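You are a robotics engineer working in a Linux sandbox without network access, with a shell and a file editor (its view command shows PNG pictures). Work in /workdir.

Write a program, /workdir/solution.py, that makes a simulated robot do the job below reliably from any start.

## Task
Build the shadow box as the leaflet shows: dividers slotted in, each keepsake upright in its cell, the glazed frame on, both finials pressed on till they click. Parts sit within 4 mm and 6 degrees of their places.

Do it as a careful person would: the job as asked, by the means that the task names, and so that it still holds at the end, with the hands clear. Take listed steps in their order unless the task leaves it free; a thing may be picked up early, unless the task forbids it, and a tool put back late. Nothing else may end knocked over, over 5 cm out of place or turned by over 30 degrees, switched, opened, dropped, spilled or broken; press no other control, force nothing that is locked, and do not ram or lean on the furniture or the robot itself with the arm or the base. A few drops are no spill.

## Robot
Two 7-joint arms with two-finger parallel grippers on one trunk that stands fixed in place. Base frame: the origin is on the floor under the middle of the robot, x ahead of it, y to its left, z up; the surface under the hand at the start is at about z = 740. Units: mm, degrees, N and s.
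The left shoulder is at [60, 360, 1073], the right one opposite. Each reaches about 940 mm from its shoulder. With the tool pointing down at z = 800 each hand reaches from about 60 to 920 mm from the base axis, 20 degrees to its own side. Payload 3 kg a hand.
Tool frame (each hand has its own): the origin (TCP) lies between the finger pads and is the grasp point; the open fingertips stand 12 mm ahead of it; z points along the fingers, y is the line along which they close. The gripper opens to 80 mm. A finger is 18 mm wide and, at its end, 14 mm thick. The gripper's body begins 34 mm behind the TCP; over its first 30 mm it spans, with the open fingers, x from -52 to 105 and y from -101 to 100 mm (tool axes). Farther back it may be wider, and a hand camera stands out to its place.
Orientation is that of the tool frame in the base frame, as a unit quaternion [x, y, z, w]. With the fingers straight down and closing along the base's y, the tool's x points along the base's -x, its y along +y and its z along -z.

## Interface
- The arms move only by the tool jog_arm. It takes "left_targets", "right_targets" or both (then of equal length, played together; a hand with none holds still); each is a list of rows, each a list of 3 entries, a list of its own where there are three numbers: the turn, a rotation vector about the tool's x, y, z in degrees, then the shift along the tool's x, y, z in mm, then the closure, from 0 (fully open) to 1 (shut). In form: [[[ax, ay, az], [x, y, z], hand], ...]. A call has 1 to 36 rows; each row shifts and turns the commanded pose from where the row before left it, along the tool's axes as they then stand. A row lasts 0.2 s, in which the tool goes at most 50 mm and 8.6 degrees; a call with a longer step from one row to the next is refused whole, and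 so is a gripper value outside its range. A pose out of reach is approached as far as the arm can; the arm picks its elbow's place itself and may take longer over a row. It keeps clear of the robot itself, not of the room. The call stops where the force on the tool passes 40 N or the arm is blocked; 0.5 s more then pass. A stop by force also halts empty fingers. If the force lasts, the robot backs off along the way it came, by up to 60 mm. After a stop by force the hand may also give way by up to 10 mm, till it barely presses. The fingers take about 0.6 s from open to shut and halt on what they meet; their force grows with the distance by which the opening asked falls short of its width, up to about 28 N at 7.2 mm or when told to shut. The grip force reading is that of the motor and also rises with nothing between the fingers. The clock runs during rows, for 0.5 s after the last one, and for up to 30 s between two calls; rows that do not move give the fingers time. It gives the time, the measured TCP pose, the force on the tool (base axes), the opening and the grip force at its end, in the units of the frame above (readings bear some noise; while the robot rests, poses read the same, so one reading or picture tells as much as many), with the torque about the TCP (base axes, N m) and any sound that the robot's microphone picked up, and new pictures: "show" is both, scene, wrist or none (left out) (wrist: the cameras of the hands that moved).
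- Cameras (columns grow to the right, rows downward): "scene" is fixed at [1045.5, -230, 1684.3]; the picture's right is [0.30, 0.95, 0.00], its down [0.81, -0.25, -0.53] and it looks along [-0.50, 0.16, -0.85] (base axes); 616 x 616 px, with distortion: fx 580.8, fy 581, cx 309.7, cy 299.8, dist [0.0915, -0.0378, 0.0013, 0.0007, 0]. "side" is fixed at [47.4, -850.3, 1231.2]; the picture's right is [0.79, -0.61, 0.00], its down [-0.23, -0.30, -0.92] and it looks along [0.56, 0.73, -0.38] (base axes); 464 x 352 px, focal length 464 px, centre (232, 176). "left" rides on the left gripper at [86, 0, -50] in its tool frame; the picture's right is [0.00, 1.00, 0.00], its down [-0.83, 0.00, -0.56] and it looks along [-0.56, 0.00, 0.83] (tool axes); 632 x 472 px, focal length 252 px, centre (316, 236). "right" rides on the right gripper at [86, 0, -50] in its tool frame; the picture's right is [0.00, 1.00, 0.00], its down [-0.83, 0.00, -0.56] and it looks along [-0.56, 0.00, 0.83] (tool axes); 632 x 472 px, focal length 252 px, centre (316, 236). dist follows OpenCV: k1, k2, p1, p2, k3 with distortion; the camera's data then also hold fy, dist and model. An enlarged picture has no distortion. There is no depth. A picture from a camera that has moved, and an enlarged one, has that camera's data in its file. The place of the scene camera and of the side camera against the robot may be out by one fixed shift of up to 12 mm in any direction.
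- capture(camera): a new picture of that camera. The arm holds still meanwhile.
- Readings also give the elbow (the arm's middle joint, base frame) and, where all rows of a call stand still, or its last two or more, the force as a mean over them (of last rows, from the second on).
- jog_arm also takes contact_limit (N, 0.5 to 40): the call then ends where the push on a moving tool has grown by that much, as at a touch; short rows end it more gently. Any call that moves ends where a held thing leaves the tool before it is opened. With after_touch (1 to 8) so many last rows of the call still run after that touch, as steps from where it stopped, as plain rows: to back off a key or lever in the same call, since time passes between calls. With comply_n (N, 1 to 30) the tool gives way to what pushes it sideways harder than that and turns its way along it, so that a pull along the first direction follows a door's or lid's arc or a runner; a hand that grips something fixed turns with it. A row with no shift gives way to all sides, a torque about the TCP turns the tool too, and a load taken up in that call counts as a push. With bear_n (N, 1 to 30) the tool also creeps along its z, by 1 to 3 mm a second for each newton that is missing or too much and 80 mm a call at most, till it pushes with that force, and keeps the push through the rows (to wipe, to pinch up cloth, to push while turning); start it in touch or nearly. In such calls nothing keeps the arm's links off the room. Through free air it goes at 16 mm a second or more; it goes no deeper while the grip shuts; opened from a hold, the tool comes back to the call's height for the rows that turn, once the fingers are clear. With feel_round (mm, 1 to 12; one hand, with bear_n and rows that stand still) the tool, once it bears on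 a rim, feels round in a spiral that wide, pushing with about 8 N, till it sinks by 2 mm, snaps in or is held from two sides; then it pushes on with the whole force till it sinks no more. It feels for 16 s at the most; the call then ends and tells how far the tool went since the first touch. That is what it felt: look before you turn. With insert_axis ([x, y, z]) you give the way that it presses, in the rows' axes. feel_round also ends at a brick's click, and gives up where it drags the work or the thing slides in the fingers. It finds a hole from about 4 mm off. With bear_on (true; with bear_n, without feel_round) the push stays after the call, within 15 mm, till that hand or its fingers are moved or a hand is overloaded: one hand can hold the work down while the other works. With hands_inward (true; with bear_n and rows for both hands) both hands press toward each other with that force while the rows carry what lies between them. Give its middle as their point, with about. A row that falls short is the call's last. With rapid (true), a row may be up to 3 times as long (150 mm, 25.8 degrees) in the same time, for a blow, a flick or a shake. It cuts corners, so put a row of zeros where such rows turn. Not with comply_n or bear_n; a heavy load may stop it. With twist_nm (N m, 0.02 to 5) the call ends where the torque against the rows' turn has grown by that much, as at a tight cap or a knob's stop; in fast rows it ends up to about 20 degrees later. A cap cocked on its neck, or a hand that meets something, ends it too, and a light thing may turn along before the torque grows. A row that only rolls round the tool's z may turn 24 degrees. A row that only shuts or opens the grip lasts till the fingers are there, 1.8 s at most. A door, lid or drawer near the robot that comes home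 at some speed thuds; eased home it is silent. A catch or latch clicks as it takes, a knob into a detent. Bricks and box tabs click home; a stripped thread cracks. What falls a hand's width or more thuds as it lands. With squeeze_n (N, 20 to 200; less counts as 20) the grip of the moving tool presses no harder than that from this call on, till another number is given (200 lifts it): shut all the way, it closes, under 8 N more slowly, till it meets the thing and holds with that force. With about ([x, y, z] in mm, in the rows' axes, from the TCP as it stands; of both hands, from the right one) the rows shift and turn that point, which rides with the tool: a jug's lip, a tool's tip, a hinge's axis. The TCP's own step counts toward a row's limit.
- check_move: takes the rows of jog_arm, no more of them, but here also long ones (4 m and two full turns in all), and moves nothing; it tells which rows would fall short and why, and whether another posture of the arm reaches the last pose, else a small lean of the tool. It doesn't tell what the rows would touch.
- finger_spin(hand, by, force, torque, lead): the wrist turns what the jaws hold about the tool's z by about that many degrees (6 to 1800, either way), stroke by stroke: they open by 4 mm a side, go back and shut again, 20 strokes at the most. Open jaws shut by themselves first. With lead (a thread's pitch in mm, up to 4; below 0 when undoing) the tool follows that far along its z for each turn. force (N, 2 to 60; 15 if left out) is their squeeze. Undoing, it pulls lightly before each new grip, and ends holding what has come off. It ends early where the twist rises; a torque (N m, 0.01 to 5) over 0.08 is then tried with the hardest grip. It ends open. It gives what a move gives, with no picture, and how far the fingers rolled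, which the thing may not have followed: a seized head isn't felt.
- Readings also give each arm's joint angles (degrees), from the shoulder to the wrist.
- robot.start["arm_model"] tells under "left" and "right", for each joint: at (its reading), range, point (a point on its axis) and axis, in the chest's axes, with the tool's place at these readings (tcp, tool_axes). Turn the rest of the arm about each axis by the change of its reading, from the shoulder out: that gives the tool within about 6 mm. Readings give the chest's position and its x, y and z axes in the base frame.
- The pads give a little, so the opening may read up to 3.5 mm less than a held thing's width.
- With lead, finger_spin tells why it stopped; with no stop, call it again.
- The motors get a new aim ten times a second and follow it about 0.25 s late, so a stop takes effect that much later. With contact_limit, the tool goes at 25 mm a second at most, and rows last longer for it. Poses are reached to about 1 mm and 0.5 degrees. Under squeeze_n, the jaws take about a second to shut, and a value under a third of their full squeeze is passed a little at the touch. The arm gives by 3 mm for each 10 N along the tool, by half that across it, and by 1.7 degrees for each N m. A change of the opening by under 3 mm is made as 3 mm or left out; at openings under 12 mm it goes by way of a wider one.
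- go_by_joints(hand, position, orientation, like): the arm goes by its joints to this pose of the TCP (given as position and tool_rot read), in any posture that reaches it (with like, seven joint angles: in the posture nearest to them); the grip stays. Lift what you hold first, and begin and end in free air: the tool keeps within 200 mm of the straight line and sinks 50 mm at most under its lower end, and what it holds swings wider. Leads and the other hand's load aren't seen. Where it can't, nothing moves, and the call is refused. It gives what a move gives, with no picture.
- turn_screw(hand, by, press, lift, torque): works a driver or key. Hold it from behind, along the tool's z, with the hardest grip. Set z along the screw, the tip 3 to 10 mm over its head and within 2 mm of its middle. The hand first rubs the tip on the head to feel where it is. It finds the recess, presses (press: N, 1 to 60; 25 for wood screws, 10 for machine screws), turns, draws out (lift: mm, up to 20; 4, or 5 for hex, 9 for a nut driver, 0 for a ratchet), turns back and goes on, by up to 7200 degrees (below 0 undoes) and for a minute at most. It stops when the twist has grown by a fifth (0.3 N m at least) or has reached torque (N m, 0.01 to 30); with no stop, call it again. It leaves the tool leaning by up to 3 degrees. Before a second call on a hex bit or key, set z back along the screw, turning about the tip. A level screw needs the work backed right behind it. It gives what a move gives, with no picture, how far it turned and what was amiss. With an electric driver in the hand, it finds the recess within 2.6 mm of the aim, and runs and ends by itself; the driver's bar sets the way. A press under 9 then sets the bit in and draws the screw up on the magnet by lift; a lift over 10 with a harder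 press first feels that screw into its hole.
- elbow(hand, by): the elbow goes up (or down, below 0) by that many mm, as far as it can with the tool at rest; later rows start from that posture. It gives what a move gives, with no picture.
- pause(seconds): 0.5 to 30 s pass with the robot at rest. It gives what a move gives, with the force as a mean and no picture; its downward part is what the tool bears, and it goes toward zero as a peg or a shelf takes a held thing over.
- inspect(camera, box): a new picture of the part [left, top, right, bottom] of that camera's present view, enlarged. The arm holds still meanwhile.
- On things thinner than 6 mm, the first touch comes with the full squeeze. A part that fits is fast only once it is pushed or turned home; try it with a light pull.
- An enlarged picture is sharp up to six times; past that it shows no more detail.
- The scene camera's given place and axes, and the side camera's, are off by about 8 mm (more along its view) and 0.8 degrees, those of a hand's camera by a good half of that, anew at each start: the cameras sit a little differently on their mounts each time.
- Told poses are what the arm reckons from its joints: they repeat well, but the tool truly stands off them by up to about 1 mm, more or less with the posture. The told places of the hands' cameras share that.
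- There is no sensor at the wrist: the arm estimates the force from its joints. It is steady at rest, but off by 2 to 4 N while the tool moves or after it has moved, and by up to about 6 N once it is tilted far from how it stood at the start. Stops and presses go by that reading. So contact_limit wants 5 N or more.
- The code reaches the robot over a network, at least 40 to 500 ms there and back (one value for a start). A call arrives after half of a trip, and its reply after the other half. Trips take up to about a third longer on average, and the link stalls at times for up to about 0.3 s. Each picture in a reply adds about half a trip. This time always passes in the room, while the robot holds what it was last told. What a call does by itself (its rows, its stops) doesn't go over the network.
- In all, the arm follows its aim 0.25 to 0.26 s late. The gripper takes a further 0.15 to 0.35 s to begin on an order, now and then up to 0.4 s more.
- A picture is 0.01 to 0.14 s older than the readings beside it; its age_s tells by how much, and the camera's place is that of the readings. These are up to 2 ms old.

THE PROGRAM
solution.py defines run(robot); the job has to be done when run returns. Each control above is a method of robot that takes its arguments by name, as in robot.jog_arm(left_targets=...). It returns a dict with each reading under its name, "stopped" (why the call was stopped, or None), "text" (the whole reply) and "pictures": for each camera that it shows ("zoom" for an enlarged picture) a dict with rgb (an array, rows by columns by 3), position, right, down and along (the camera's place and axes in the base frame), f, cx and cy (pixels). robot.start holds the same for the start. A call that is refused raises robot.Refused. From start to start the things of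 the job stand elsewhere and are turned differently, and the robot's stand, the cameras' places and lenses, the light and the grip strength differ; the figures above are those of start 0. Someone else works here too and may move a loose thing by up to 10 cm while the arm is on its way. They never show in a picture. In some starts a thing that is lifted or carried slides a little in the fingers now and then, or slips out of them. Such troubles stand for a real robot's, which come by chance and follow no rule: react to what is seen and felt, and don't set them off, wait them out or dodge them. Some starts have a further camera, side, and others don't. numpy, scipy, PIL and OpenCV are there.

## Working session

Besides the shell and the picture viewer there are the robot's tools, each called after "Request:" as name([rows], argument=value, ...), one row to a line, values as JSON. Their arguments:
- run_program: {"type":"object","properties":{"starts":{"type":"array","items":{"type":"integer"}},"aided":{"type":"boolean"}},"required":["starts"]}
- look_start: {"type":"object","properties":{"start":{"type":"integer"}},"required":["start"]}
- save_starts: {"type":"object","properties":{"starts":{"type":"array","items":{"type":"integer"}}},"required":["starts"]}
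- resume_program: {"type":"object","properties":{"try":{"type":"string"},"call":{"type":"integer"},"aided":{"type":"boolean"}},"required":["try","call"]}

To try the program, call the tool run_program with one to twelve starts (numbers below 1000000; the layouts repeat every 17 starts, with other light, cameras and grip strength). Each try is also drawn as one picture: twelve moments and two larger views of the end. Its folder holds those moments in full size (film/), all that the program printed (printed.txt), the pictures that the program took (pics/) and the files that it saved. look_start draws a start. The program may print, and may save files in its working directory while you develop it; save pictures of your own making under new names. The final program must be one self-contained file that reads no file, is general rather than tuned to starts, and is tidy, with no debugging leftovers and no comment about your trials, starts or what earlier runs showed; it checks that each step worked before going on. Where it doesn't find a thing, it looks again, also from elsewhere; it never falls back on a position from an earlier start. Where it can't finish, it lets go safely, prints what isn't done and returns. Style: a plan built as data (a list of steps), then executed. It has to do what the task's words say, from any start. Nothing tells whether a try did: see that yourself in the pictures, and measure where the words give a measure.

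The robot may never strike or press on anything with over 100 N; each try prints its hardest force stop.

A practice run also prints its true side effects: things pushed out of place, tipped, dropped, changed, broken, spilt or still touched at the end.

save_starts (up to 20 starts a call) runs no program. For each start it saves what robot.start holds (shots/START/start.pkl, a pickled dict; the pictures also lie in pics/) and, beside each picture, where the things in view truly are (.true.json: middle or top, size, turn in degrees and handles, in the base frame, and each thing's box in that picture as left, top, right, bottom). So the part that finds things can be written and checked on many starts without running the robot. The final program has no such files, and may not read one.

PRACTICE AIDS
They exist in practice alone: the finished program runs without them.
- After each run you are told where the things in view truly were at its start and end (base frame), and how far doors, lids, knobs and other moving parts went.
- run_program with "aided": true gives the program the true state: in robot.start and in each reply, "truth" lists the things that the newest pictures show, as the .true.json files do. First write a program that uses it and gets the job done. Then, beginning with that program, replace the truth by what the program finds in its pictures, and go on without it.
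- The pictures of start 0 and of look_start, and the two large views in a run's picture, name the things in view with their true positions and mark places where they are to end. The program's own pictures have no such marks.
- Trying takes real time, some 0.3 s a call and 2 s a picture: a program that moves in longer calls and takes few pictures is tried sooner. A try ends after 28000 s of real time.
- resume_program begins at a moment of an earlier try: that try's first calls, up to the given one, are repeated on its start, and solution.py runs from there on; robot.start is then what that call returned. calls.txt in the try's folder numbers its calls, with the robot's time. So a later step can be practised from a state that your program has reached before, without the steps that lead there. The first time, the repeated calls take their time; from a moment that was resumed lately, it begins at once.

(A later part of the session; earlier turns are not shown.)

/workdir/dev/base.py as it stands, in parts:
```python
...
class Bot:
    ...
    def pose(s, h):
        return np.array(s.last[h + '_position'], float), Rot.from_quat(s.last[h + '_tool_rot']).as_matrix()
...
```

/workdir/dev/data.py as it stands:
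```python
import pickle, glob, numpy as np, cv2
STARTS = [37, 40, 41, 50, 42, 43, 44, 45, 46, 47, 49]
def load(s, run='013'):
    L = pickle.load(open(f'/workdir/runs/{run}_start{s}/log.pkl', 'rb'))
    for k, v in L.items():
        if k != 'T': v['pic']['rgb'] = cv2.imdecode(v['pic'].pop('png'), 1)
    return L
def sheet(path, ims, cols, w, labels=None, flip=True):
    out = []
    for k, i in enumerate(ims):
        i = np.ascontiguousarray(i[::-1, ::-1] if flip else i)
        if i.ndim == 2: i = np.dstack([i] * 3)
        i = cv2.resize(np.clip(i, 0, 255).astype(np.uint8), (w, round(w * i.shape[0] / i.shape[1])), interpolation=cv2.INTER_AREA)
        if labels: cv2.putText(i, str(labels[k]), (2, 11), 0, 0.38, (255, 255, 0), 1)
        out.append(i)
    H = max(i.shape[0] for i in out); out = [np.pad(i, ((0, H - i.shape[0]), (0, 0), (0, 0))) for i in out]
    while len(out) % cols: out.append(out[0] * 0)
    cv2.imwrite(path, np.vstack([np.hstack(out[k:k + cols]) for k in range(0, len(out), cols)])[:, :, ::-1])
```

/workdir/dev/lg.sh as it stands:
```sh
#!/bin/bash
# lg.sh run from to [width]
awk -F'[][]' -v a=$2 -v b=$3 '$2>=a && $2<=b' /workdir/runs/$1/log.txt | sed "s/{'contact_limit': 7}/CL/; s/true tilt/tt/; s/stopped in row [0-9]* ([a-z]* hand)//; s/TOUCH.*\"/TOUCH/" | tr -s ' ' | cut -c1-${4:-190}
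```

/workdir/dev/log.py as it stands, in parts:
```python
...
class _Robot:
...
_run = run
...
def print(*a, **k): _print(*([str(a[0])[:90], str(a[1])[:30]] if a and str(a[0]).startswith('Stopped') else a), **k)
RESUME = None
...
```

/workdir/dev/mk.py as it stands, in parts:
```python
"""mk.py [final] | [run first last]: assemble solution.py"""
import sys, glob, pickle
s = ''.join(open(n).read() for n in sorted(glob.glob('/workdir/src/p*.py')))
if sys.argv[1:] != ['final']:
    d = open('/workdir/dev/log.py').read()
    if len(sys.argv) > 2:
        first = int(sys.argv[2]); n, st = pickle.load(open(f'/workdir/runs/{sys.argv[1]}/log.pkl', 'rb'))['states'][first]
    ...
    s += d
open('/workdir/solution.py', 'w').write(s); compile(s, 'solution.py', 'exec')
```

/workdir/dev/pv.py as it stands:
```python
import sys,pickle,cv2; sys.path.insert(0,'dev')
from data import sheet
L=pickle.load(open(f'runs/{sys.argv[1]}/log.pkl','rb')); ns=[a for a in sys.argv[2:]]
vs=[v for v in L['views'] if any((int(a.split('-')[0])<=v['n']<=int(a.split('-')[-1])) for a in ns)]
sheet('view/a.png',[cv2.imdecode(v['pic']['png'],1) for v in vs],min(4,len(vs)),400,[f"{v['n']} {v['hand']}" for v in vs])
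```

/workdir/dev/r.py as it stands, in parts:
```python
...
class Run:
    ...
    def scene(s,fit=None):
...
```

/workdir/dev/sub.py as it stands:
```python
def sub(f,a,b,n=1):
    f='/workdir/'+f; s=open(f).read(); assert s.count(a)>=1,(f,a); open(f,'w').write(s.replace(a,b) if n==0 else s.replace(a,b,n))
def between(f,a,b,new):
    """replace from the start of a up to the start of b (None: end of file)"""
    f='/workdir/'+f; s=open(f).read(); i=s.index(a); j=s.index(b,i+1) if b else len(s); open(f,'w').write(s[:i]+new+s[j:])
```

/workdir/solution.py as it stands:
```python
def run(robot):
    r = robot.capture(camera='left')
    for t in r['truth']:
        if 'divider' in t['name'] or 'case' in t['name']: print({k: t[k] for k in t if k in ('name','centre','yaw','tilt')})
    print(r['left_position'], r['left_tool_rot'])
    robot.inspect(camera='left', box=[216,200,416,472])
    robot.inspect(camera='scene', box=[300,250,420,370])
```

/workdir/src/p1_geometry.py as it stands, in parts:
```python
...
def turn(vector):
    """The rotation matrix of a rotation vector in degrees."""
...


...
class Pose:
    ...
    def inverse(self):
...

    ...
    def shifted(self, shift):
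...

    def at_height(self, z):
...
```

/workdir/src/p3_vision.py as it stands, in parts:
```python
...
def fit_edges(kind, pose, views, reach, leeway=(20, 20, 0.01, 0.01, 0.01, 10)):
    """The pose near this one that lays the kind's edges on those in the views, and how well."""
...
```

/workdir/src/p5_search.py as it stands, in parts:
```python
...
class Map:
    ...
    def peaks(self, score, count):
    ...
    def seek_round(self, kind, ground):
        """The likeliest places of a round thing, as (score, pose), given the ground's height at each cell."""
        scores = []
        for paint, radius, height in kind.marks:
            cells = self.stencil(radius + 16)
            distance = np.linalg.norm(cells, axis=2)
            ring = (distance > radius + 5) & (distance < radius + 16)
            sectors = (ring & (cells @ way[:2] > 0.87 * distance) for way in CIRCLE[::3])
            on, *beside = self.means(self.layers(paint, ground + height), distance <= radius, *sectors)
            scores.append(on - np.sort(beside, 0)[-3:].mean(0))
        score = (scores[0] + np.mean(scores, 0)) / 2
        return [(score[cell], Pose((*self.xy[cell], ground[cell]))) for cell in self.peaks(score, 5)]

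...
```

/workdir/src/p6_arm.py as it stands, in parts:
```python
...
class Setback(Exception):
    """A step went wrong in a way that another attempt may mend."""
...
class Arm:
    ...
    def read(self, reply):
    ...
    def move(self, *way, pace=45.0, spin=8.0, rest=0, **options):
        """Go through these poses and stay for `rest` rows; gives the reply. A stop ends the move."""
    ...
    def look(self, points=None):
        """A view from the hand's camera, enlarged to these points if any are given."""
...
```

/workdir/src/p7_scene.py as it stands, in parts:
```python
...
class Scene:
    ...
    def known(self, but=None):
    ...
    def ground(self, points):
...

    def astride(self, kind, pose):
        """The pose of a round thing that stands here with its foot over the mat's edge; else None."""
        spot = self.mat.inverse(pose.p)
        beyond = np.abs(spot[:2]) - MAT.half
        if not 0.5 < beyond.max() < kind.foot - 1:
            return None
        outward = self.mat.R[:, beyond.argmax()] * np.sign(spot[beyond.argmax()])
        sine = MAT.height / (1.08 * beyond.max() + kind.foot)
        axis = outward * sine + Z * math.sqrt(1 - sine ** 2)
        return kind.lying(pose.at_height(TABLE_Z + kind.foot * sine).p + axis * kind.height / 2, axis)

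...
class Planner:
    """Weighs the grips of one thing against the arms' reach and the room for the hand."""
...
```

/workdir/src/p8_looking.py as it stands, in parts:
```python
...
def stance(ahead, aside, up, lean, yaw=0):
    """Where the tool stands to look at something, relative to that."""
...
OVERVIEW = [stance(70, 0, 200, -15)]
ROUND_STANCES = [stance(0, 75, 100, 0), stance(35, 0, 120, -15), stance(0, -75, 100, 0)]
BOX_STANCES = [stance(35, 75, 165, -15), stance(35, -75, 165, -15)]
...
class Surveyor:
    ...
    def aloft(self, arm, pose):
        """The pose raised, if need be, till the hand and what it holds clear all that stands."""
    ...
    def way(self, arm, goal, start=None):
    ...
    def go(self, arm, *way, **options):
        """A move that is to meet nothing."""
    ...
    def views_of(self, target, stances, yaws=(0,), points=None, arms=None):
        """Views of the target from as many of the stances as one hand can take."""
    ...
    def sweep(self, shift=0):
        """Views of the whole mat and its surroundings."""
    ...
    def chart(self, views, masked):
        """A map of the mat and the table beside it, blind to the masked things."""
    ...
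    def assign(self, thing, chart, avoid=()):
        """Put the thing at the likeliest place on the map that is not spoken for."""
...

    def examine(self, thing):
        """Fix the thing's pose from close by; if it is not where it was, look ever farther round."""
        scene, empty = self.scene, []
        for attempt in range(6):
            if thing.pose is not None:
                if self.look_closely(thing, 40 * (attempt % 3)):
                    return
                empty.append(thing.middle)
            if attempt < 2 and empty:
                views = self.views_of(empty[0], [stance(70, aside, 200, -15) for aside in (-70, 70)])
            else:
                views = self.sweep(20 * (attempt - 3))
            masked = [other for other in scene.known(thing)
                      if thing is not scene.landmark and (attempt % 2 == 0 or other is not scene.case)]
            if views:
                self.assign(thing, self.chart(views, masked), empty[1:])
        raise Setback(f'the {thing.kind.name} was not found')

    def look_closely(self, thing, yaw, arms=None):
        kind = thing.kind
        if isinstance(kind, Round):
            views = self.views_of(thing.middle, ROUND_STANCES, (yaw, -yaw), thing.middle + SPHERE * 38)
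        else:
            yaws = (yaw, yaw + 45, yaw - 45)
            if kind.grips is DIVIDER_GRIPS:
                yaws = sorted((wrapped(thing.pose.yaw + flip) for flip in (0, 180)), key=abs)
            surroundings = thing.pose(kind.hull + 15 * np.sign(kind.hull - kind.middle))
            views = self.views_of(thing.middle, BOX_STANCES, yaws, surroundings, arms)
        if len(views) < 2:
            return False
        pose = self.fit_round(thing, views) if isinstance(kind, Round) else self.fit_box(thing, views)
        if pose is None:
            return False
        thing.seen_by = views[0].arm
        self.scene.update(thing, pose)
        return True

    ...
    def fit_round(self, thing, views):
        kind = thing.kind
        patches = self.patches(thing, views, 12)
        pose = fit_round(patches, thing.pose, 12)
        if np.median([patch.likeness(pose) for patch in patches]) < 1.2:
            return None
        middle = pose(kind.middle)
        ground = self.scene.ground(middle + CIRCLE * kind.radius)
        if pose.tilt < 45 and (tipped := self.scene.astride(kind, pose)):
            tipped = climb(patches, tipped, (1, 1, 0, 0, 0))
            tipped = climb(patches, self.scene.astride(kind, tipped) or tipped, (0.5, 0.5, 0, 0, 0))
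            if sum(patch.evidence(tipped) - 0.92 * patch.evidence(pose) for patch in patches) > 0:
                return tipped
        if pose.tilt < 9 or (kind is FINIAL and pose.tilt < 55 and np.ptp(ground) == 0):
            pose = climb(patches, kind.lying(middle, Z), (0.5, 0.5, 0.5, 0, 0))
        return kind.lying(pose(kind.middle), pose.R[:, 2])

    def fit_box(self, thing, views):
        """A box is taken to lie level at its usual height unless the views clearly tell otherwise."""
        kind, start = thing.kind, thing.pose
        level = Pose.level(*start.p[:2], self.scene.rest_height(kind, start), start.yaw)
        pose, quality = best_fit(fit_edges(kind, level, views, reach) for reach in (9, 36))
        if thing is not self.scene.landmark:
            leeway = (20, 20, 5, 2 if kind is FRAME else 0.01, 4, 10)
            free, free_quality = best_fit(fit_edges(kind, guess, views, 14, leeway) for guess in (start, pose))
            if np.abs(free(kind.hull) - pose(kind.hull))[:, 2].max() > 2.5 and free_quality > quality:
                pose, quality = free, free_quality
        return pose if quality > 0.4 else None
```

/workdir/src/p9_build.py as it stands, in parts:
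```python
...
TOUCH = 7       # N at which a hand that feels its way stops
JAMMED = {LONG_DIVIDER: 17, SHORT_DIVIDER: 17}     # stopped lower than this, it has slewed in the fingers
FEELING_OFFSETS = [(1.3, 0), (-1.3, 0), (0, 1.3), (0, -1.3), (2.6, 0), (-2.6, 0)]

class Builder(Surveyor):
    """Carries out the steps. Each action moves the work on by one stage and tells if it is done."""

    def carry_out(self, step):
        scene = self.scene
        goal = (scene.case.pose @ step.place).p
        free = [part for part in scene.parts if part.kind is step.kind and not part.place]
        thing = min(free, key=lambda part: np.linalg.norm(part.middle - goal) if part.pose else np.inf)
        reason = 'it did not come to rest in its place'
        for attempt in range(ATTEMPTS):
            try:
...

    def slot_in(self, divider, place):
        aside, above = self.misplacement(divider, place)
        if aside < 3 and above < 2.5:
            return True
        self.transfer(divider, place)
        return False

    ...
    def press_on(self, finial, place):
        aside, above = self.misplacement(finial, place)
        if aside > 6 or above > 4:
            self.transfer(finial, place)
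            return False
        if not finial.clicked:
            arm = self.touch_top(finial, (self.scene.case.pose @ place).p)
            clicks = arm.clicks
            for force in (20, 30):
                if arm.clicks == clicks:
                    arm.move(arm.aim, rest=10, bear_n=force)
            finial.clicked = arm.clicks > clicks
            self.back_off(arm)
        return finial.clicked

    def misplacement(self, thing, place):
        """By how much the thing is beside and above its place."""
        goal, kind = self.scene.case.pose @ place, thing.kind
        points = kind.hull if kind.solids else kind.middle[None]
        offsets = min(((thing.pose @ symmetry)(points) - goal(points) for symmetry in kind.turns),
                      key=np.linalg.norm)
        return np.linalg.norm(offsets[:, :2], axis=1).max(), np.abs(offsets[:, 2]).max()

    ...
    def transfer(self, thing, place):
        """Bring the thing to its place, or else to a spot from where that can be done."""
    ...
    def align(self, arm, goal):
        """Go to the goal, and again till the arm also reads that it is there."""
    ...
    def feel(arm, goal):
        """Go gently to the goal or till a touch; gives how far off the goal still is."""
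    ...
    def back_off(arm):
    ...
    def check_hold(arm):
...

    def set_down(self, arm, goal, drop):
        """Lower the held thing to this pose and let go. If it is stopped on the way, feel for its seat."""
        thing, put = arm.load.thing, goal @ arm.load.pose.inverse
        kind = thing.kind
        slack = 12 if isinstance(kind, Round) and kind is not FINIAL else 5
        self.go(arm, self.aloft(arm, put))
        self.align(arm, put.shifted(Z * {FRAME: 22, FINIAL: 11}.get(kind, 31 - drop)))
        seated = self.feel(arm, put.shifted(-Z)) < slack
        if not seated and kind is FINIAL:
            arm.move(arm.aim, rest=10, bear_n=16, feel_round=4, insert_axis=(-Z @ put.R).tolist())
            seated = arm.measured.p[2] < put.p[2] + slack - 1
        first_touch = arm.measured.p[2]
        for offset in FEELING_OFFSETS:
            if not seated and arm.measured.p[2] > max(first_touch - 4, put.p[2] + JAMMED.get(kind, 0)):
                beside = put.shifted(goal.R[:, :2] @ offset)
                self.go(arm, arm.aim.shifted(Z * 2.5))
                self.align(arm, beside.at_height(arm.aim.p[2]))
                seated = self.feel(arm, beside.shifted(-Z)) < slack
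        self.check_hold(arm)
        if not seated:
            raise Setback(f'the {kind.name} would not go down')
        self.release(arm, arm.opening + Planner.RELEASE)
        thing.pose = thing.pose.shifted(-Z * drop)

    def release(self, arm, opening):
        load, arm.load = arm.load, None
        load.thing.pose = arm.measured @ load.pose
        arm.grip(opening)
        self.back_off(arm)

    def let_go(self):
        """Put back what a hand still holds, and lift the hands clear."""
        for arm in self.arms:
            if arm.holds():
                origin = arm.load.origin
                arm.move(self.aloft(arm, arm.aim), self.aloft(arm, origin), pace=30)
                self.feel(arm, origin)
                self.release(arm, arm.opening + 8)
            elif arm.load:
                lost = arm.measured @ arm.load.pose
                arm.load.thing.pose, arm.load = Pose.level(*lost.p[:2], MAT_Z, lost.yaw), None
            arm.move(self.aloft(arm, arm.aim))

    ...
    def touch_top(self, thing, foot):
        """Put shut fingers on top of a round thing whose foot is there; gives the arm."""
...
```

```bash
cd /workdir && dev/lg.sh 020_start132 505 575 170 | uniq | grep -v 'edges' | grep -v align | grep -v elbow;  dev/lg.sh 020_start129 660 700 170 | uniq | grep -v 'edges' | grep -v align | grep -v elbow
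```

```text
[505] round rose [501, 503, 505] shift [0.7 0.2 1.7] tilt 6 like [2.6 2.7 2.6] ERR [0.7 0.2 0.3] tt 0 yaw 135.0
[505] examined rose [691.6 1. 754.7] yaw 0.0 tilt 0.0 ERR [ 0.6 -0. 0.4] tt 0 yaw 135.0
[505] misplacement [0.4 0.7]
[505] STEP 9 toadstool at (-66, 0) in the case
[514] round toadstool [510, 512, 514] shift [-0.8 -1. 2.2] tilt 2 like [2.8 2.8 2.8] ERR [ 0.5 -0.2 0.2] tt 0 yaw 25.0
[514] examined toadstool [638.6 350.8 748. ] yaw 0.0 tilt 0.0 ERR [ 0.6 -0.2 0. ] tt 0 yaw 25.0
[514] misplacement [289. 6.]
[520] transfer left cost 5.2 open 46.2 drop 0 grip [ 0. 0. 23.] pick [638.6 350.8 771. ] [0. 0. 0. 0.] put [691.1 66.6 777. ] [ -0. -0. 0. -35.6]
[527] jog left CL [639.5, 350.5, 770.2] F [0.2, 0.7, 0.3] w 45.9 []
[529] picked w 31.0 short [ 1. 0. -0.4]
[536] jog left CL [690.9, 65.3, 793.0] F [-0.6, 0.8, 0.3] w 31.0 [": TOUCH]
[541] jog left CL [691.5, 64.4, 793.0] F [-1.1, 1.9, 1.5] w 31.0 [": TOUCH]
[547] jog left CL [689.7, 66.3, 776.4] F [-0.4, 2.5, 3.9] w 31.0 []
[554] examined case [691.3 0.3 748. ] yaw -89.3 tilt 0.0 ERR [ 0.8 -0.6 0.5] tt 0 yaw -90.0
[561] round toadstool [557, 559, 561] shift [ 0. -0.1 0.6] tilt 2 like [2.7 2.8 2.7] ERR [ 0.9 -0.3 0.4] tt 0 yaw -11.0
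[561] examined toadstool [689. 66.7 754.5] yaw 0.0 tilt 0.0 ERR [ 1. -0.3 0.5] tt 0 yaw -11.0
[561] misplacement [1.6 0.5]
[561] STEP 10 nest at (66, -58) in the case
[568] round nest [564, 566, 568] shift [ 2.6 1.2 -1.8] tilt 22 like [1.8 1.5 1.8] ERR [0.9 0.1 0.2] tt 22 yaw -85.0
[568] examined nest [477.7 111. 745. ] yaw -179.9 tilt 19.5 ERR [ 0.7 -0. 0.3] tt 22 yaw -85.0
[568] misplacement [239.1 9.7]
[574] transfer left cost 3.0 open 29.6 drop 0 grip [ 0. 0. 27.] pick [468.7 111. 770.5] [ 0. -19.5 0. 0.1] put [634.1 -66.3 781. ] [ 0. 0. -0. 0.7]
[661] examined glazed frame [ 560.4 -274.4 748. ] yaw 89.8 tilt 0.0 ERR [ 0.4 0.6 -0.2] tt 0 yaw -90.0
[661] misplacement [282.4 34. ]
[667] transfer right cost 8.0 open 30.6 drop 0 grip [ 0. 91. 16.8] pick [ 469.4 -274.1 764.8] [-0. -0. 0. 89.8] put [447.9 -2.1 798.8] [ 0. 0. -0. 92.6]
[671] jog right CL [470.2, -275.1, 764.8] F [-1.6, -1.7, 2.1] w 30.7 []
[673] picked w 15.6 short [-1.1 0. -0. ]
[678] jog right CL [447.7, -1.3, 801.7] F [0.0, -0.9, 2.5] w 15.1 [": TOUCH]
[685] examined glazed frame [539.3 1.8 782. ] yaw 92.1 tilt 0.0 ERR [ 0.3 0.8 -0.2] tt 0 yaw -88.0
[685] misplacement [1.5 0. ]
[685] STEP 14 finial at (103, 0) in the case
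[692] round finial [688, 690, 692] shift [ 0.2 -0.4 2.5] tilt 3 like [2.5 2.5 2.7] ERR [84.3 66.9 1. ] tt 0 yaw 26.0
[692] examined finial [ 433.4 -260.1 748.5] yaw 0.0 tilt 0.0 ERR [84.4 66.9 1. ] tt 0 yaw 26.0
[692] misplacement [193.2 46. ]
[698] transfer right cost 0.1 open 29 drop 0 grip [ 0. 0. 15.5] pick [ 433.4 -260.1 764. ] [0. 0. 0. 0.] put [ 543.1 -101.1 810. ] [0. 0. 0. 2.1]
```

```bash
cd /workdir && python - <<'EOF'
exec(open('dev/sub.py').read())
between('src/p9_build.py',"JAMMED =","\n\nclass Builder","""CATCHES = {LONG_DIVIDER: (28,), SHORT_DIVIDER: (28, 11.5), FRAME: (19,)}    # heights over the seat of slots and pegs
""")
between('src/p9_build.py',"    def set_down(self","    def release(","""    def set_down(self, arm, goal, drop):
        \"\"\"Lower the held thing to this pose and let go.\"\"\"
        thing = arm.load.thing
        seated = self.lower(arm, goal @ arm.load.pose.inverse, drop)
        self.check_hold(arm)
        if not seated:
            raise Setback(f'the {thing.kind.name} would not go down')
        self.release(arm, arm.opening + Planner.RELEASE)
        thing.pose = thing.pose.shifted(-Z * drop)

    def lower(self, arm, put, drop=0):
        \"\"\"Lower the loaded hand to this pose, feeling for the way where it is stopped; tells if it got there.\"\"\"
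        kind = arm.load.thing.kind
        slack = 12 if isinstance(kind, Round) and kind is not FINIAL else 5
        arm.move(self.aloft(arm, put))
        self.align(arm, put.shifted(Z * {FRAME: 22, FINIAL: 11}.get(kind, 31 - drop)))
        for height in CATCHES.get(kind, ()):
            self.sway_past(arm, put.shifted(Z * height), 1.6)
        for sway in (1.6, 2.8):
            if self.feel(arm, put.shifted(-Z)) < slack:
                return True
            self.sway_past(arm, put.at_height(arm.measured.p[2]), sway)
        return self.feel(arm, put.shifted(-Z)) < slack

    @staticmethod
    def sway_past(arm, pose, sway):
        \"\"\"Sink slowly past this pose, swaying every way, so that edges find their slots and holes their pegs.\"\"\"
        strokes = [pose.shifted(turn(Z * 150 * count) @ X * sway + Z * up)
                   for count, up in enumerate(np.linspace(2.5, -2.5, 31))]
        arm.move(pose.shifted(Z * 2.5), *strokes, pose.shifted(-Z * 2.5), pace=sway, contact_limit=12)

""")
sub('src/p9_build.py',"""                origin = arm.load.origin
                arm.move(self.aloft(arm, arm.aim), self.aloft(arm, origin), pace=30)
                self.feel(arm, origin)
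""","""                arm.move(*self.way(arm, arm.load.origin)[:2], pace=30)
                self.lower(arm, arm.load.origin)
""")
sub('src/p9_build.py',"if aside < 3 and above < 2.5:\n            return True\n        self.transfer(divider","if aside < 6 and above < 2.5:\n            return True\n        self.transfer(divider")
sub('src/p9_build.py',"    def slot_in(self, divider, place):\n","    def slot_in(self, divider, place):\n        \"\"\"Being longer than the hollow, a divider stands on the floor only if it is in its slots.\"\"\"\n")
sub('src/p8_looking.py',"""            if np.abs(free(kind.hull) - pose(kind.hull))[:, 2].max() > 2.5 and free_quality > quality:""","""            difference = np.abs(free(kind.hull) - pose(kind.hull))[:, 2].max()
            if difference > (2.5 if kind is FRAME else 8) and free_quality > quality:""")
between('src/p9_build.py',"        if not finial.clicked:\n","    def misplacement","""        if not finial.clicked:
            arm = self.touch_top(finial, (self.scene.case.pose @ place).p)
            clicks = arm.clicks
            for force in (20, 30):
                if arm.clicks == clicks:
                    arm.move(arm.aim, rest=10, bear_n=force)
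            self.back_off(arm)
            finial.clicked = arm.clicks > clicks
        return finial.clicked

""")
EOF
cat > dev/trial.py <<'EOF'

# ---- capture-range test of lower()
def _trial(s, arm, goal, drop):
    lm = s.scene.landmark
    put0 = goal @ arm.load.pose.inverse; high = s.aloft(arm, put0)
    def where():
        s.go(arm, high, rest=4); s.align(arm, high)
        return fit_edges(lm.kind, lm.pose, [arm.look()], 9, (9, 9, 0.01, 0.01, 0.01, 3))[0]
    ref = where(); now = ref
    for off in OFFSETS:
        n = _N[0]; put = (now @ ref.inverse @ put0).shifted(goal.R[:, :2] @ off)
        ok = s.lower(arm, put, drop); z = arm.measured.p[2] - put.p[2]; n = _N[0] - n
        arm.move(arm.aim.shifted(Z * 35), pace=6); before = now; now = where()
        print(off, ok, f'z {z:.1f} calls {n} case moved', now.p[:2] - before.p[:2], 'clicks', arm.clicks)
        if not ok and arm.load.thing.kind is not FINIAL: break
    raise SystemError
Builder.set_down = _trial
EOF
python dev/mk.py 020_start132 2 2; cat dev/trial.py >> solution.py; echo 'OFFSETS=[(0,0),(1.2,0),(-1.2,0),(0,1.2),(0,-1.2),(2,0),(-2,0),(0,2),(0,-2),(1.5,1.5),(-1.5,-1.5),(2.7,0),(-2.7,0),(0,2.7)]' >> solution.py
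```

```text
resume at call 137
```

Request:
resume_program(try="020_start132", call=137, aided=true)

```text
start 132: the program crashed; ended at 249 s after 0 calls; force stops 0; side effects: none; picture: runs/022_start132/film.png
truly, at the start (base frame, mm): shadow box case middle [699.0, 0.0, 774.0], turned -90.0 degrees; long teal divider middle [694.0, 270.0, 766.0], turned -90.0 degrees; short yellow divider middle [762.0, 270.0, 766.0], turned -90.0 degrees; long teal divider middle [728.0, 270.0, 766.0], turned -90.0 degrees; short yellow divider middle [796.0, 270.0, 766.0], turned -90.0 degrees; red cotton reel middle [476.0, -135.0, 758.0], turned 108.0 degrees; white watch face middle [616.0, 162.0, 753.0], turned 162.0 degrees; tiny green ink bottle middle [577.0, 325.0, 760.0], turned -152.0 degrees; orange toadstool middle [638.0, 351.0, 761.0], turned 25.0 degrees; pink cast rose middle [476.0, -227.0, 753.0], turned 171.0 degrees; blue thimble middle [731.0, 412.0, 759.0], turned -4.0 degrees; gold cog middle [630.0, 244.0, 754.0], turned -176.0 degrees; purple china knob middle [640.0, -215.0, 759.0], turned -176.0 degrees; small brown nest middle [473.0, 111.0, 756.0], turned -85.0 degrees; glazed gold frame middle [717.0, -370.0, 754.0], turned 14.0 degrees; black finial middle [471.0, -46.0, 748.0], turned -2.0 degrees
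truly, at the end (base frame, mm): shadow box case middle [700.0, 0.0, 774.0], turned -90.0 degrees; long teal divider middle [661.0, 1.0, 767.0], turned -90.0 degrees; short yellow divider middle [762.0, 270.0, 766.0], turned -90.0 degrees; long teal divider middle [719.0, 1.0, 767.0], turned -90.0 degrees; short yellow divider middle [796.0, 271.0, 766.0], turned -90.0 degrees; red cotton reel middle [476.0, -135.0, 758.0], turned 107.0 degrees; white watch face middle [616.0, 162.0, 753.0], turned 162.0 degrees; tiny green ink bottle middle [577.0, 325.0, 760.0], turned -152.0 degrees; orange toadstool middle [638.0, 351.0, 761.0], turned 25.0 degrees; pink cast rose middle [476.0, -227.0, 753.0], turned 171.0 degrees; blue thimble middle [731.0, 412.0, 759.0], turned -4.0 degrees; gold cog middle [630.0, 244.0, 754.0], turned -176.0 degrees; purple china knob middle [640.0, -215.0, 759.0], turned -176.0 degrees; small brown nest middle [473.0, 111.0, 756.0], turned -85.0 degrees; glazed gold frame middle [717.0, -370.0, 754.0], turned 14.0 degrees; black finial middle [471.0, -46.0, 748.0], turned -2.0 degrees
 File "solution.py", line 1653, in run
    rb = _Robot(robot); _run(rb)
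                        ~~~~^^^^
  File "solution.py", line 1542, in run
    builder, done = Builder(robot), 0
                    ~~~~~~~^^^^^^^
  File "solution.py", line 1589, in new
    r = old(*a, **k)
  File "solution.py", line 1003, in __init__
    self.arms = [Arm(robot, 'left'), Arm(robot, 'right')]
                 ~~~^^^^^^^^^^^^^^^
  File "solution.py", line 693, in __init__
    self.first_view = View(robot.start['pictures'][name], self)
                           ~~~~~~~~~~~~~~~~~~~~~~~^^^^^^
KeyError: 'left'

Traceback (most recent call last):
  File "solution.py", line 1657, in run
    pickle.dump(dict(views=_V, joints=_J, fits=_FITS, states=_STATES, end=_state(_T['b'])), open('log.pkl', 'wb'))
                                                                                 ~~^^^^^
KeyError: 'b'
```

```bash
cd /workdir && python - <<'EOF'
exec(open('dev/sub.py').read())
s=open('dev/log.py').read()
if 'robot.pause(seconds=0.5)' not in s:
    sub('dev/log.py',"        rb = _Robot(robot); _run(rb)","""        rb = _Robot(robot)
        if RESUME: rb.start = dict(robot.pause(seconds=0.5), pictures={h: robot.capture(camera=h)['pictures'][h] for h in ('left', 'right')})
        _run(rb)""")
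EOF
python dev/mk.py 020_start132 2 2; cat dev/trial.py >> solution.py; echo 'OFFSETS=[(0,0),(1.2,0),(-1.2,0),(0,1.2),(0,-1.2),(2,0),(-2,0),(0,2),(0,-2),(1.5,1.5),(-1.5,-1.5),(2.7,0),(-2.7,0),(0,2.7)]' >> solution.py; sed -i 's/raise SystemError/raise SystemExit/' solution.py dev/trial.py; grep -n "def lower" solution.py
```

```text
resume at call 137
1476:    def lower(self, arm, put, drop=0):
```

Request:
resume_program(try="020_start132", call=137, aided=true)

```text
start 132: the program ran to its end; ended at 739 s after 166 calls; force stops 0; side effects: shadow short1 is still touched; picture: runs/023_start132/film.png
truly, at the start (base frame, mm): shadow box case middle [699.0, 0.0, 774.0], turned -90.0 degrees; long teal divider middle [694.0, 270.0, 766.0], turned -90.0 degrees; short yellow divider middle [762.0, 270.0, 766.0], turned -90.0 degrees; long teal divider middle [728.0, 270.0, 766.0], turned -90.0 degrees; short yellow divider middle [796.0, 270.0, 766.0], turned -90.0 degrees; red cotton reel middle [476.0, -135.0, 758.0], turned 108.0 degrees; white watch face middle [616.0, 162.0, 753.0], turned 162.0 degrees; tiny green ink bottle middle [577.0, 325.0, 760.0], turned -152.0 degrees; orange toadstool middle [638.0, 351.0, 761.0], turned 25.0 degrees; pink cast rose middle [476.0, -227.0, 753.0], turned 171.0 degrees; blue thimble middle [731.0, 412.0, 759.0], turned -4.0 degrees; gold cog middle [630.0, 244.0, 754.0], turned -176.0 degrees; purple china knob middle [640.0, -215.0, 759.0], turned -176.0 degrees; small brown nest middle [473.0, 111.0, 756.0], turned -85.0 degrees; glazed gold frame middle [717.0, -370.0, 754.0], turned 14.0 degrees; black finial middle [471.0, -46.0, 748.0], turned -2.0 degrees
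truly, at the end (base frame, mm): shadow box case middle [697.0, -3.0, 774.0], turned -89.0 degrees; long teal divider middle [659.0, -5.0, 767.0], turned -89.0 degrees; short yellow divider middle [690.0, -33.0, 824.0], turned 0.0 degrees; long teal divider middle [717.0, -3.0, 767.0], turned -89.0 degrees; short yellow divider middle [796.0, 271.0, 766.0], turned -90.0 degrees; red cotton reel middle [476.0, -135.0, 758.0], turned 107.0 degrees; white watch face middle [616.0, 162.0, 753.0], turned 162.0 degrees; tiny green ink bottle middle [577.0, 325.0, 760.0], turned -152.0 degrees; orange toadstool middle [638.0, 351.0, 761.0], turned 25.0 degrees; pink cast rose middle [476.0, -227.0, 753.0], turned 171.0 degrees; blue thimble middle [731.0, 412.0, 759.0], turned -4.0 degrees; gold cog middle [630.0, 244.0, 754.0], turned -176.0 degrees; purple china knob middle [640.0, -215.0, 759.0], turned -176.0 degrees; small brown nest middle [473.0, 111.0, 756.0], turned -85.0 degrees; glazed gold frame middle [717.0, -370.0, 754.0], turned 14.0 degrees; black finial middle [471.0, -46.0, 748.0], turned -2.0 degrees
(0, 0) True z -0.1 calls 8 case moved [-0.4 -0.2] clicks 0
(1.2, 0) True z -0.1 calls 10 case moved [ 0.4 -0.1] clicks 0
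(-1.2, 0) True z 0.0 calls 10 case moved [-1.3 -0.4] clicks 0
(0, 1.2) True z -0.2 calls 10 case moved [-0.8  0.4] clicks 0
(0, -1.2) True z -0.2 calls 10 case moved [-0.4 -1.4] clicks 0
(2, 0) True z -0.3 calls 8 case moved [ 1.7 -0.9] clicks 0
(-2, 0) True z -0.2 calls 10 case moved [-1.6 -0.7] clicks 0
(0, 2) True z -0.5 calls 7 case moved [5.  1.6] clicks 0
(0, -2) False z 16.8 calls 12 case moved [-4.8 -1.8] clicks 0
807s cpu 4s n 300
```

```bash
cd /workdir && python - <<'EOF'
exec(open('dev/sub.py').read())
between('src/p8_looking.py',"    def examine(self","    def look_closely","""    def examine(self, thing):
        \"\"\"Fix the thing's pose from close by; if it is not where it was, look ever farther round.\"\"\"
        scene, last, empty = self.scene, thing.pose, []
        if last and self.look_closely(thing, 0):
            return
        for search, yaw in enumerate((40, 0, 80, 40)):
            if last and search == 0:
                views = self.views_of(last(thing.kind.middle), WIDE_STANCES)
            else:
                views = self.sweep(20 * (search - 2))
            masked = [other for other in scene.known(thing)
                      if thing is not scene.landmark and (search % 2 == 0 or other is not scene.case)]
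            for _ in range(3 if search else 2):
                if views and self.assign(thing, self.chart(views, masked), empty):
                    if self.look_closely(thing, yaw):
                        return
                    empty.append(thing.middle)
            thing.pose = last
            if search == 0:
                empty.clear()
        raise Setback(f'the {thing.kind.name} was not found')

""")
sub('src/p8_looking.py',"ROUND_STANCES =","WIDE_STANCES = [stance(70, aside, 200, -15) for aside in (-70, 70)]\nROUND_STANCES =")
sub('src/p5_search.py',"self.peaks(score, 5)","self.peaks(score, 10)")
sub('src/p8_looking.py',"""for patch in patches]) < 1.2:
""","""for patch in patches]) < 1.2 or not self.scene.could_rest(thing, pose):
""")
sub('src/p7_scene.py',"    def astride(self","""    def could_rest(self, thing, pose):
        \"\"\"Whether a round thing can lie so: not within a wall or bar, and on the ground unless on a box.\"\"\"
        points, on_a_box = pose(thing.kind.points), False
        for other in self.known(thing):
            if isinstance(other.kind, Box):
                middle = other.pose.inverse(pose(thing.kind.middle))
                on_a_box |= (np.abs(middle[:2]) < other.kind.half + thing.kind.radius).all()
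                if other.kind.inside and any((np.abs(middle - solid.mean(0)) < np.ptp(solid, axis=0) / 2 + 2).all()
                                             for solid in other.kind.solids):
                    return False
        return -5 < (points[:, 2] - self.ground(points)).min() < (60 if on_a_box else 5)

    def astride(self""")
EOF
python dev/mk.py 020_start129 14 14; cat dev/trial.py >> solution.py; echo 'OFFSETS=[(0,0),(1.2,0),(-1.2,0),(0,1.2),(0,-1.2),(2,0),(-2,0),(0,2),(0,-2),(3,0),(-3,0),(0,3),(0,-3)]' >> solution.py; sed -i 's/arm.look()\], 9, (9, 9/arm.look()], 5, (9, 9/' solution.py dev/trial.py
```

```text
resume at call 685
```

Request:
resume_program(try="020_start129", call=685, aided=true)

```text
start 129: the program ran to its end; ended at 1322 s after 218 calls; force stops 1, the hardest at 40 N; side effects: shadow finial2 is still touched; picture: runs/024_start129/film.png
truly, at the start (base frame, mm): shadow box case middle [550.0, 0.0, 774.0], turned -90.0 degrees; long teal divider middle [544.0, 270.0, 766.0], turned -90.0 degrees; short yellow divider middle [612.0, 270.0, 766.0], turned -90.0 degrees; long teal divider middle [578.0, 270.0, 766.0], turned -90.0 degrees; short yellow divider middle [646.0, 270.0, 766.0], turned -90.0 degrees; red cotton reel middle [324.0, -238.0, 757.0], turned 108.0 degrees; white watch face middle [426.0, 231.0, 753.0], turned -76.0 degrees; tiny green ink bottle middle [398.0, 411.0, 760.0], turned -159.0 degrees; orange toadstool middle [405.0, 299.0, 761.0], turned 177.0 degrees; pink cast rose middle [414.0, -343.0, 757.0], turned -35.0 degrees; blue thimble middle [453.0, 360.0, 759.0], turned 41.0 degrees; gold cog middle [325.0, 45.0, 751.0], turned -32.0 degrees; purple china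 knob middle [408.0, 159.0, 759.0], turned -41.0 degrees; small brown nest middle [343.0, 301.0, 760.0], turned -34.0 degrees; glazed gold frame middle [560.0, -275.0, 754.0], turned -90.0 degrees; black finial middle [349.0, -327.0, 756.0], turned 26.0 degrees
truly, at the end (base frame, mm): shadow box case middle [549.0, 0.0, 774.0], turned -89.0 degrees; long teal divider middle [510.0, 0.0, 767.0], turned -89.0 degrees; short yellow divider middle [539.0, -33.0, 767.0], turned 1.0 degrees; long teal divider middle [568.0, 0.0, 767.0], turned -89.0 degrees; short yellow divider middle [539.0, 33.0, 767.0], turned 1.0 degrees; red cotton reel middle [593.0, 68.0, 766.0], turned 111.0 degrees; white watch face middle [595.0, 1.0, 759.0], turned -76.0 degrees; tiny green ink bottle middle [595.0, -64.0, 766.0], turned -165.0 degrees; orange toadstool middle [537.0, 68.0, 767.0], turned 127.0 degrees; pink cast rose middle [537.0, 1.0, 763.0], turned -74.0 degrees; blue thimble middle [539.0, -65.0, 765.0], turned 1.0 degrees; gold cog middle [480.0, 65.0, 760.0], turned -28.0 degrees; purple china knob middle [482.0, -1.0, 765.0], turned -76.0 degrees; small brown nest middle [478.0, -66.0, 766.0], turned -37.0 degrees; glazed gold frame middle [540.0, -1.0, 788.0], turned -89.0 degrees; black finial middle [349.0, -327.0, 756.0], turned 26.0 degrees
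(0, 0) True z 1.0 calls 5 case moved [-0.3 -0.1] clicks 0
(1.2, 0) True z 0.8 calls 6 case moved [ 0.1 -0. ] clicks 0
(-1.2, 0) True z 0.8 calls 6 case moved [ 0.3 -0.1] clicks 0
(0, 1.2) True z 0.9 calls 6 case moved [-0.1  0.3] clicks 0
(0, -1.2) True z 0.9 calls 6 case moved [-0.7 -0.3] clicks 0
(2, 0) True z 1.0 calls 7 case moved [0.  0.1] clicks 0
(-2, 0) True z 1.0 calls 6 case moved [ 0.1 -0.5] clicks 0
(0, 2) True z 1.0 calls 6 case moved [-0.3  0.3] clicks 0
(0, -2) True z 0.5 calls 9 case moved [-1. -1.] clicks 0
(3, 0) True z 0.6 calls 9 case moved [1.6 0. ] clicks 0
(-3, 0) True z 0.3 calls 12 case moved [-3.2  0.3] clicks 0
(0, 3) False z 5.3 calls 12 case moved [ 3.4 -0.6] clicks 0
(0, -3) False z 5.3 calls 12 case moved [ 0.1 -0.1] clicks 0
726s cpu 4s n 900
```

```bash
cd /workdir && grep -v -E 'align|edges' runs/024_start129/log.txt | tail -32 | cut -c1-200 | sed 's/stopped in row//'
```

```text
[781]       jog right {'contact_limit': 7} [544.1, -101.0, 810.5] F [-1.4, 0.1, 2.6] w 13.8 [" 2 (right hand): TOUCH row's line, as far along as the tool got"]
[794]       jog right {'contact_limit': 7} [543.4, -101.5, 810.5] F [0.3, -0.9, 3.1] w 13.8 [" 4 (right hand): TOUCH row's line, as far along as the tool got"]
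[807]       jog right {'contact_limit': 7} [542.8, -100.9, 810.5] F [-0.9, -0.7, 2.7] w 13.8 [" 4 (right hand): TOUCH row's line, as far along as the tool got"]
[820]       jog right {'contact_limit': 7} [543.5, -104.4, 815.4] F [-1.2, 0.1, 0.3] w 13.8 [" 4 (right hand): TOUCH row's line, as far along as the tool got"]
[821]       jog right {'contact_limit': 12} [542.1, -102.7, 815.3] F [0.0, 2.5, 2.4] w 13.8 []
[822]       jog right {'contact_limit': 12} [541.6, -102.9, 812.1] F [-0.4, -0.9, 0.9] w 13.8 []
[823]       jog right {'contact_limit': 7} [542.2, -102.4, 810.0] F [-1.4, 0.1, 2.9] w 13.8 [" 2 (right hand): TOUCH row's line, as far along as the tool got"]
[836]       jog right {'contact_limit': 7} [545.1, -102.4, 815.5] F [-0.5, 0.0, 2.2] w 13.8 [" 4 (right hand): TOUCH row's line, as far along as the tool got"]
[837]       jog right {'contact_limit': 12} [543.5, -103.2, 814.4] F [-2.5, 1.1, 2.7] w 13.8 []
[838]       jog right {'contact_limit': 12} [544.0, -102.2, 811.3] F [-0.3, 0.7, 2.1] w 13.8 []
[839]       jog right {'contact_limit': 7} [543.8, -101.9, 810.1] F [-1.8, -0.3, 2.2] w 13.8 [" 2 (right hand): TOUCH row's line, as far along as the tool got"]
[852]       jog right {'contact_limit': 7} [539.5, -103.1, 815.6] F [0.2, -1.6, 1.5] w 13.8 [" 4 (right hand): TOUCH row's line, as far along as the tool got"]
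[853]       jog right {'contact_limit': 12} [539.7, -103.3, 815.6] F [-1.2, 1.6, 4.2] w 13.8 []
[854]       jog right {'contact_limit': 12} [540.5, -101.8, 815.6] F [0.3, 0.6, 9.5] w 13.8 []
[855]       jog right {'contact_limit': 7} [540.5, -101.7, 815.6] F [0.2, -0.7, 2.8] w 13.8 [" 2 (right hand): TOUCH row's line, as far along as the tool got"]
[856]       jog right {'contact_limit': 12} [542.2, -102.2, 814.3] F [-0.8, -0.6, 3.5] w 14.0 []
[857]       jog right {'contact_limit': 12} [539.5, -102.8, 812.2] F [-0.9, 0.1, 2.9] w 13.8 []
[858]       jog right {'contact_limit': 7} [540.5, -103.1, 809.8] F [-2.1, -0.6, 7.0] w 13.8 []
[868]       jog right {'contact_limit': 7} [538.9, -99.1, 815.2] F [-0.5, -0.9, 2.1] w 13.8 [" 4 (right hand): TOUCH row's line, as far along as the tool got"]
[869]       jog right {'contact_limit': 12} [538.3, -100.7, 815.1] F [-0.5, 1.2, 4.2] w 13.8 []
[870]       jog right {'contact_limit': 12} [539.4, -99.1, 815.0] F [0.9, -1.8, 10.3] w 13.8 []
[871]       jog right {'contact_limit': 7} [539.3, -99.2, 815.1] F [-1.2, -1.1, 2.2] w 13.8 [" 2 (right hand): TOUCH row's line, as far along as the tool got"]
[872]       jog right {'contact_limit': 12} [540.5, -98.4, 815.1] F [-1.6, -1.5, 4.9] w 13.8 []
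[873]       jog right {'contact_limit': 12} [538.9, -99.1, 814.8] F [-4.0, -0.9, 12.0] w 13.8 []
[874]       jog right {'contact_limit': 7} [538.8, -99.3, 814.8] F [-1.4, 1.0, 2.7] w 13.8 [" 2 (right hand): TOUCH row's line, as far along as the tool got"]
[887]       jog right {'contact_limit': 7} [541.5, -106.1, 814.9] F [-1.0, -1.7, 2.6] w 13.8 [" 4 (right hand): TOUCH row's line, as far along as the tool got"]
[888]       jog right {'contact_limit': 12} [541.6, -107.1, 815.0] F [0.1, -1.8, 1.3] w 13.8 []
[889]       jog right {'contact_limit': 12} [542.2, -105.2, 814.8] F [-2.1, -0.6, 8.6] w 13.8 []
[890]       jog right {'contact_limit': 7} [542.0, -105.1, 814.8] F [-0.6, -0.1, 1.8] w 13.8 [" 2 (right hand): TOUCH row's line, as far along as the tool got"]
[891]       jog right {'contact_limit': 12} [544.2, -105.1, 814.8] F [-1.8, -0.7, 4.7] w 13.8 []
[892]       jog right {'contact_limit': 12} [541.8, -105.9, 814.8] F [-2.2, -0.9, 11.7] w 13.8 []
[893]       jog right {'contact_limit': 7} [542.0, -105.8, 814.8] F [0.1, -1.0, 3.3] w 13.8 [" 2 (right hand): TOUCH row's line, as far along as the tool got"]
```

```bash
cd /workdir && grep -n "limit at" runs/024_start129/log.txt runs/020_start129/log.txt | cut -c1-220; grep -n -i "40 N\|force" runs/020_start129/calls.txt | head -5 | cut -c1-200; tail -3 runs/020_start129/calls.txt | cut -c1-200
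```

```text
runs/020_start129/log.txt:242:[454]       jog right {} [538.7, 1.6, 775.5] F [-1.0, 1.9, 3.2] w 35.9 ['stopped in row 1 (right hand): the force on the tool passed its limit at 40 N (the readings are from after the stop);
1070 1462.4 s jog_arm
1071 1464.9 s jog_arm
1072 1465.0 s capture
```

```bash
cd /workdir && dev/lg.sh 020_start129 425 475 200 | uniq | grep -v edges; python dev/pv.py 020_start129 462-468
```

```text
[430] round rose [426, 428, 430] shift [1.1 1.2 2.6] tilt 2 like [2.7 2.8 2.7] ERR [0.2 0.6 0.3] tt 0 yaw -35.0
[430] examined rose [ 414.2 -342.6 748.3] yaw 0.0 tilt 0.0 ERR [0.2 0.4 0. ] tt 0 yaw -35.0
[430] misplacement [365.4 5.7]
[436] transfer right cost 8.9 open 47.2 drop 2 grip [ 0. 0. 21.] pick [ 414.2 -342.6 769.3] [0. 0. 0. 0.] put [538.8 0.9 777. ] [ -0. 0. 0. -35.6]
[441] align [ 0.5 0.5 -0.1] [0.11, 0.11, -0.0, 0.11] aim [0. 0. 0.]
[443] jog right CL [414.1, -342.3, 768.2] F [-0.8, -0.4, 1.5] w 47.1 []
[445] picked w 32.0 short [-0.5 0. -1. ]
[452] align [ 0.3 -0.1 -0. ] [-0.36, -0.0, 0.0, -0.19] aim [0. 0. 0.]
[453] jog right CL [538.9, 1.7, 775.6] F [-0.9, 0.1, 2.1] w 32.0 []
[454] jog right {} [538.7, 1.6, 775.5] F [-1.0, 1.9, 3.2] w 35.9 [': the force on the tool passed its limit at 40 N (the readings are from after the stop); the commanded pose is now the measured one']
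[460] examined case [538.8 1.8 748. ] yaw -87.8 tilt 0.0 ERR [0.2 0.2 0.5] tt 0 yaw -88.0
[464] elbow {'hand': 'right', 'by': 150} [288.0, -255.9, 1283.0] [273.1, -239.0, 1289.0] ['right hand out of reach, approached as far as the arm can: row 1']
[468] round rose [463, 466, 468] shift [-0.7 1.7 1.2] tilt 5 like [2.7 2.8 2.7] ERR [0.7 1.1 0.6] tt 0 yaw -70.0
[468] examined rose [538.6 3.2 754.7] yaw 0.0 tilt 0.0 ERR [0.6 1.2 0.4] tt 0 yaw -70.0
[468] misplacement [1.4 0.7]
[468] STEP 9 toadstool at (-66, 0) in the case
[471] elbow {'hand': 'left', 'by': 150} [-4.1, 440.9, 1383.1] [-2.9, 414.9, 1389.0] ['left hand out of reach, approached as far as the arm can: row 1']
```

```bash
cd /workdir && python - <<'EOF'
import pickle,glob,numpy as np
for d in sorted(glob.glob('runs/020_*')):
    L=pickle.load(open(d+'/log.pkl','rb')); J=L['joints']; m=L['end']['mat'][0]
    ey=np.array([j[2][2] for j in J]); er=np.array([j[3][2] for j in J]); k=ey[:,1].argmax()
    print(d[-3:],'mat y %.0f'%m[1],'left elbow max',ey[k],'at',J[k][0],'tcp',J[k][2][0],'| right min',er[:,1].min(),'elbow calls',sum(j[1]=='elbow' for j in J),'min z',ey[:,2].min(),er[:,2].min())
EOF
```

```text
119 mat y -49 left elbow max [  -6.2  401.9 1389.8] at 236 tcp [429.3, 399.9, 999.3] | right min -422.0 elbow calls 2 min z 1174.9 1193.1
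120 mat y 0 left elbow max [ 293.1  414.1 1296. ] at 51 tcp [695.5, 379.9, 947.8] | right min -407.1 elbow calls 6 min z 1196.0 1259.0
121 mat y 1 left elbow max [ 325.9  389.  1261. ] at 545 tcp [696.9, 286.2, 797.6] | right min -395.0 elbow calls 1 min z 1200.0 1261.9
123 mat y -49 left elbow max [ 221.  386. 1356.] at 51 tcp [595.3, 331.6, 948.3] | right min -387.1 elbow calls 2 min z 1257.9 1294.1
124 mat y -48 left elbow max [ 221.8  393.  1354.1] at 51 tcp [596.0, 330.8, 948.2] | right min -392.1 elbow calls 2 min z 1254.0 1310.1
125 mat y -49 left elbow max [ 222.1  394.  1353.9] at 51 tcp [595.6, 330.5, 947.0] | right min -387.1 elbow calls 4 min z 1254.9 1314.9
126 mat y 0 left elbow max [ 292.8  406.  1296.9] at 51 tcp [695.4, 380.2, 947.8] | right min -411.8 elbow calls 3 min z 1194.0 1259.0
127 mat y -50 left elbow max [  -3.9  392.  1392. ] at 104 tcp [430.4, 400.8, 999.6] | right min -415.9 elbow calls 2 min z 1180.0 1191.9
128 mat y -0 left elbow max [  -4.   442.1 1381.9] at 863 tcp [431.2, 400.5, 998.0] | right min -534.8 elbow calls 6 min z 1142.8 1148.9
129 mat y 0 left elbow max [  -6.2  448.2 1381.2] at 338 tcp [431.0, 400.1, 1000.8] | right min -402.1 elbow calls 8 min z 1216.1 1256.9
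131 mat y -1 left elbow max [  -6.2  506.9 1357. ] at 492 tcp [430.7, 399.6, 1000.8] | right min -378.1 elbow calls 4 min z 1229.0 1276.0
132 mat y 0 left elbow max [  -9.   457.1 1377.1] at 1246 tcp [429.2, 399.3, 998.5] | right min -498.9 elbow calls 37 min z 1099.9 1133.0
```

```bash
cd /workdir && python - <<'EOF'
import pickle,glob,numpy as np
for d,a,b in (('131',478,497),('129',328,342)):
  L=pickle.load(open(f'runs/020_start{d}/log.pkl','rb'))
  for j in L['joints']:
    if a<=j[0]<=b: print(j[0],j[1][:3],np.round(j[2][0]),np.round(j[2][2]),np.round(j[2][3]))
EOF
```

```text
478 jog [491.   1. 776.] [ 201.  162. 1291.] [ 61.  34. -19. 122.  23.  27. -12.]
479 jog [490.   1. 811.] [ 189.  177. 1311.] [ 63.  29. -21. 124.  20.  30. -10.]
481 jog [526.  75. 930.] [ 184.  232. 1347.] [ 61.  20. -33. 116.  20.  63.  16.]
483 jog [525. -75. 930.] [ 200.  167. 1296.] [ 63.  34. -27.  94.  25.  70.  26.]
486 jog [492.  76. 862.] [ 165.  226. 1352.] [ 67.  18. -32. 133.  18.  33.  21.]
488 jog [526.   0. 881.] [ 203.  184. 1308.] [ 61.  31. -28. 107.  26.  61.  19.]
490 jog [491. -74. 862.] [ 166.  158. 1307.] [ 72.  31. -28. 113.  21.  42.  31.]
492 jog [ 431.  400. 1001.] [  -6.  507. 1357.] [ 43. -37. -49. 154. -33.  58.  20.]
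496 elb [ 431.  399. 1001.] [  -3.  388. 1392.] [  7. -26. -14. 156.  -8.  50.   0.]
497 jog [407. 394. 880.] [ 114.  372. 1395.] [  9.  -5. -15. 155.  -4.  45.  -2.]
329 jog [575. -74. 931.] [ 249.  183. 1272.] [ 47.  38. -12.  83.  18.  73.  29.]
332 jog [597.  76. 858.] [ 234.  223. 1313.] [ 45.  28. -17. 114.  13.  39.  19.]
334 jog [632.   1. 878.] [ 285.  199. 1247.] [ 39.  43. -12.  82.  17.  70.  22.]
336 jog [597. -74. 859.] [ 242.  164. 1261.] [ 52.  41. -15.  93.  13.  49.  31.]
338 jog [ 431.  400. 1001.] [  -6.  448. 1381.] [ 28. -30. -35. 155. -21.  53.  10.]
340 jog [ 431.  400. 1001.] [  -6.  448. 1381.] [ 28. -30. -35. 155. -21.  53.  10.]
342 jog [ 431.  400. 1001.] [  -6.  448. 1381.] [ 28. -30. -35. 155. -21.  53.  10.]
```

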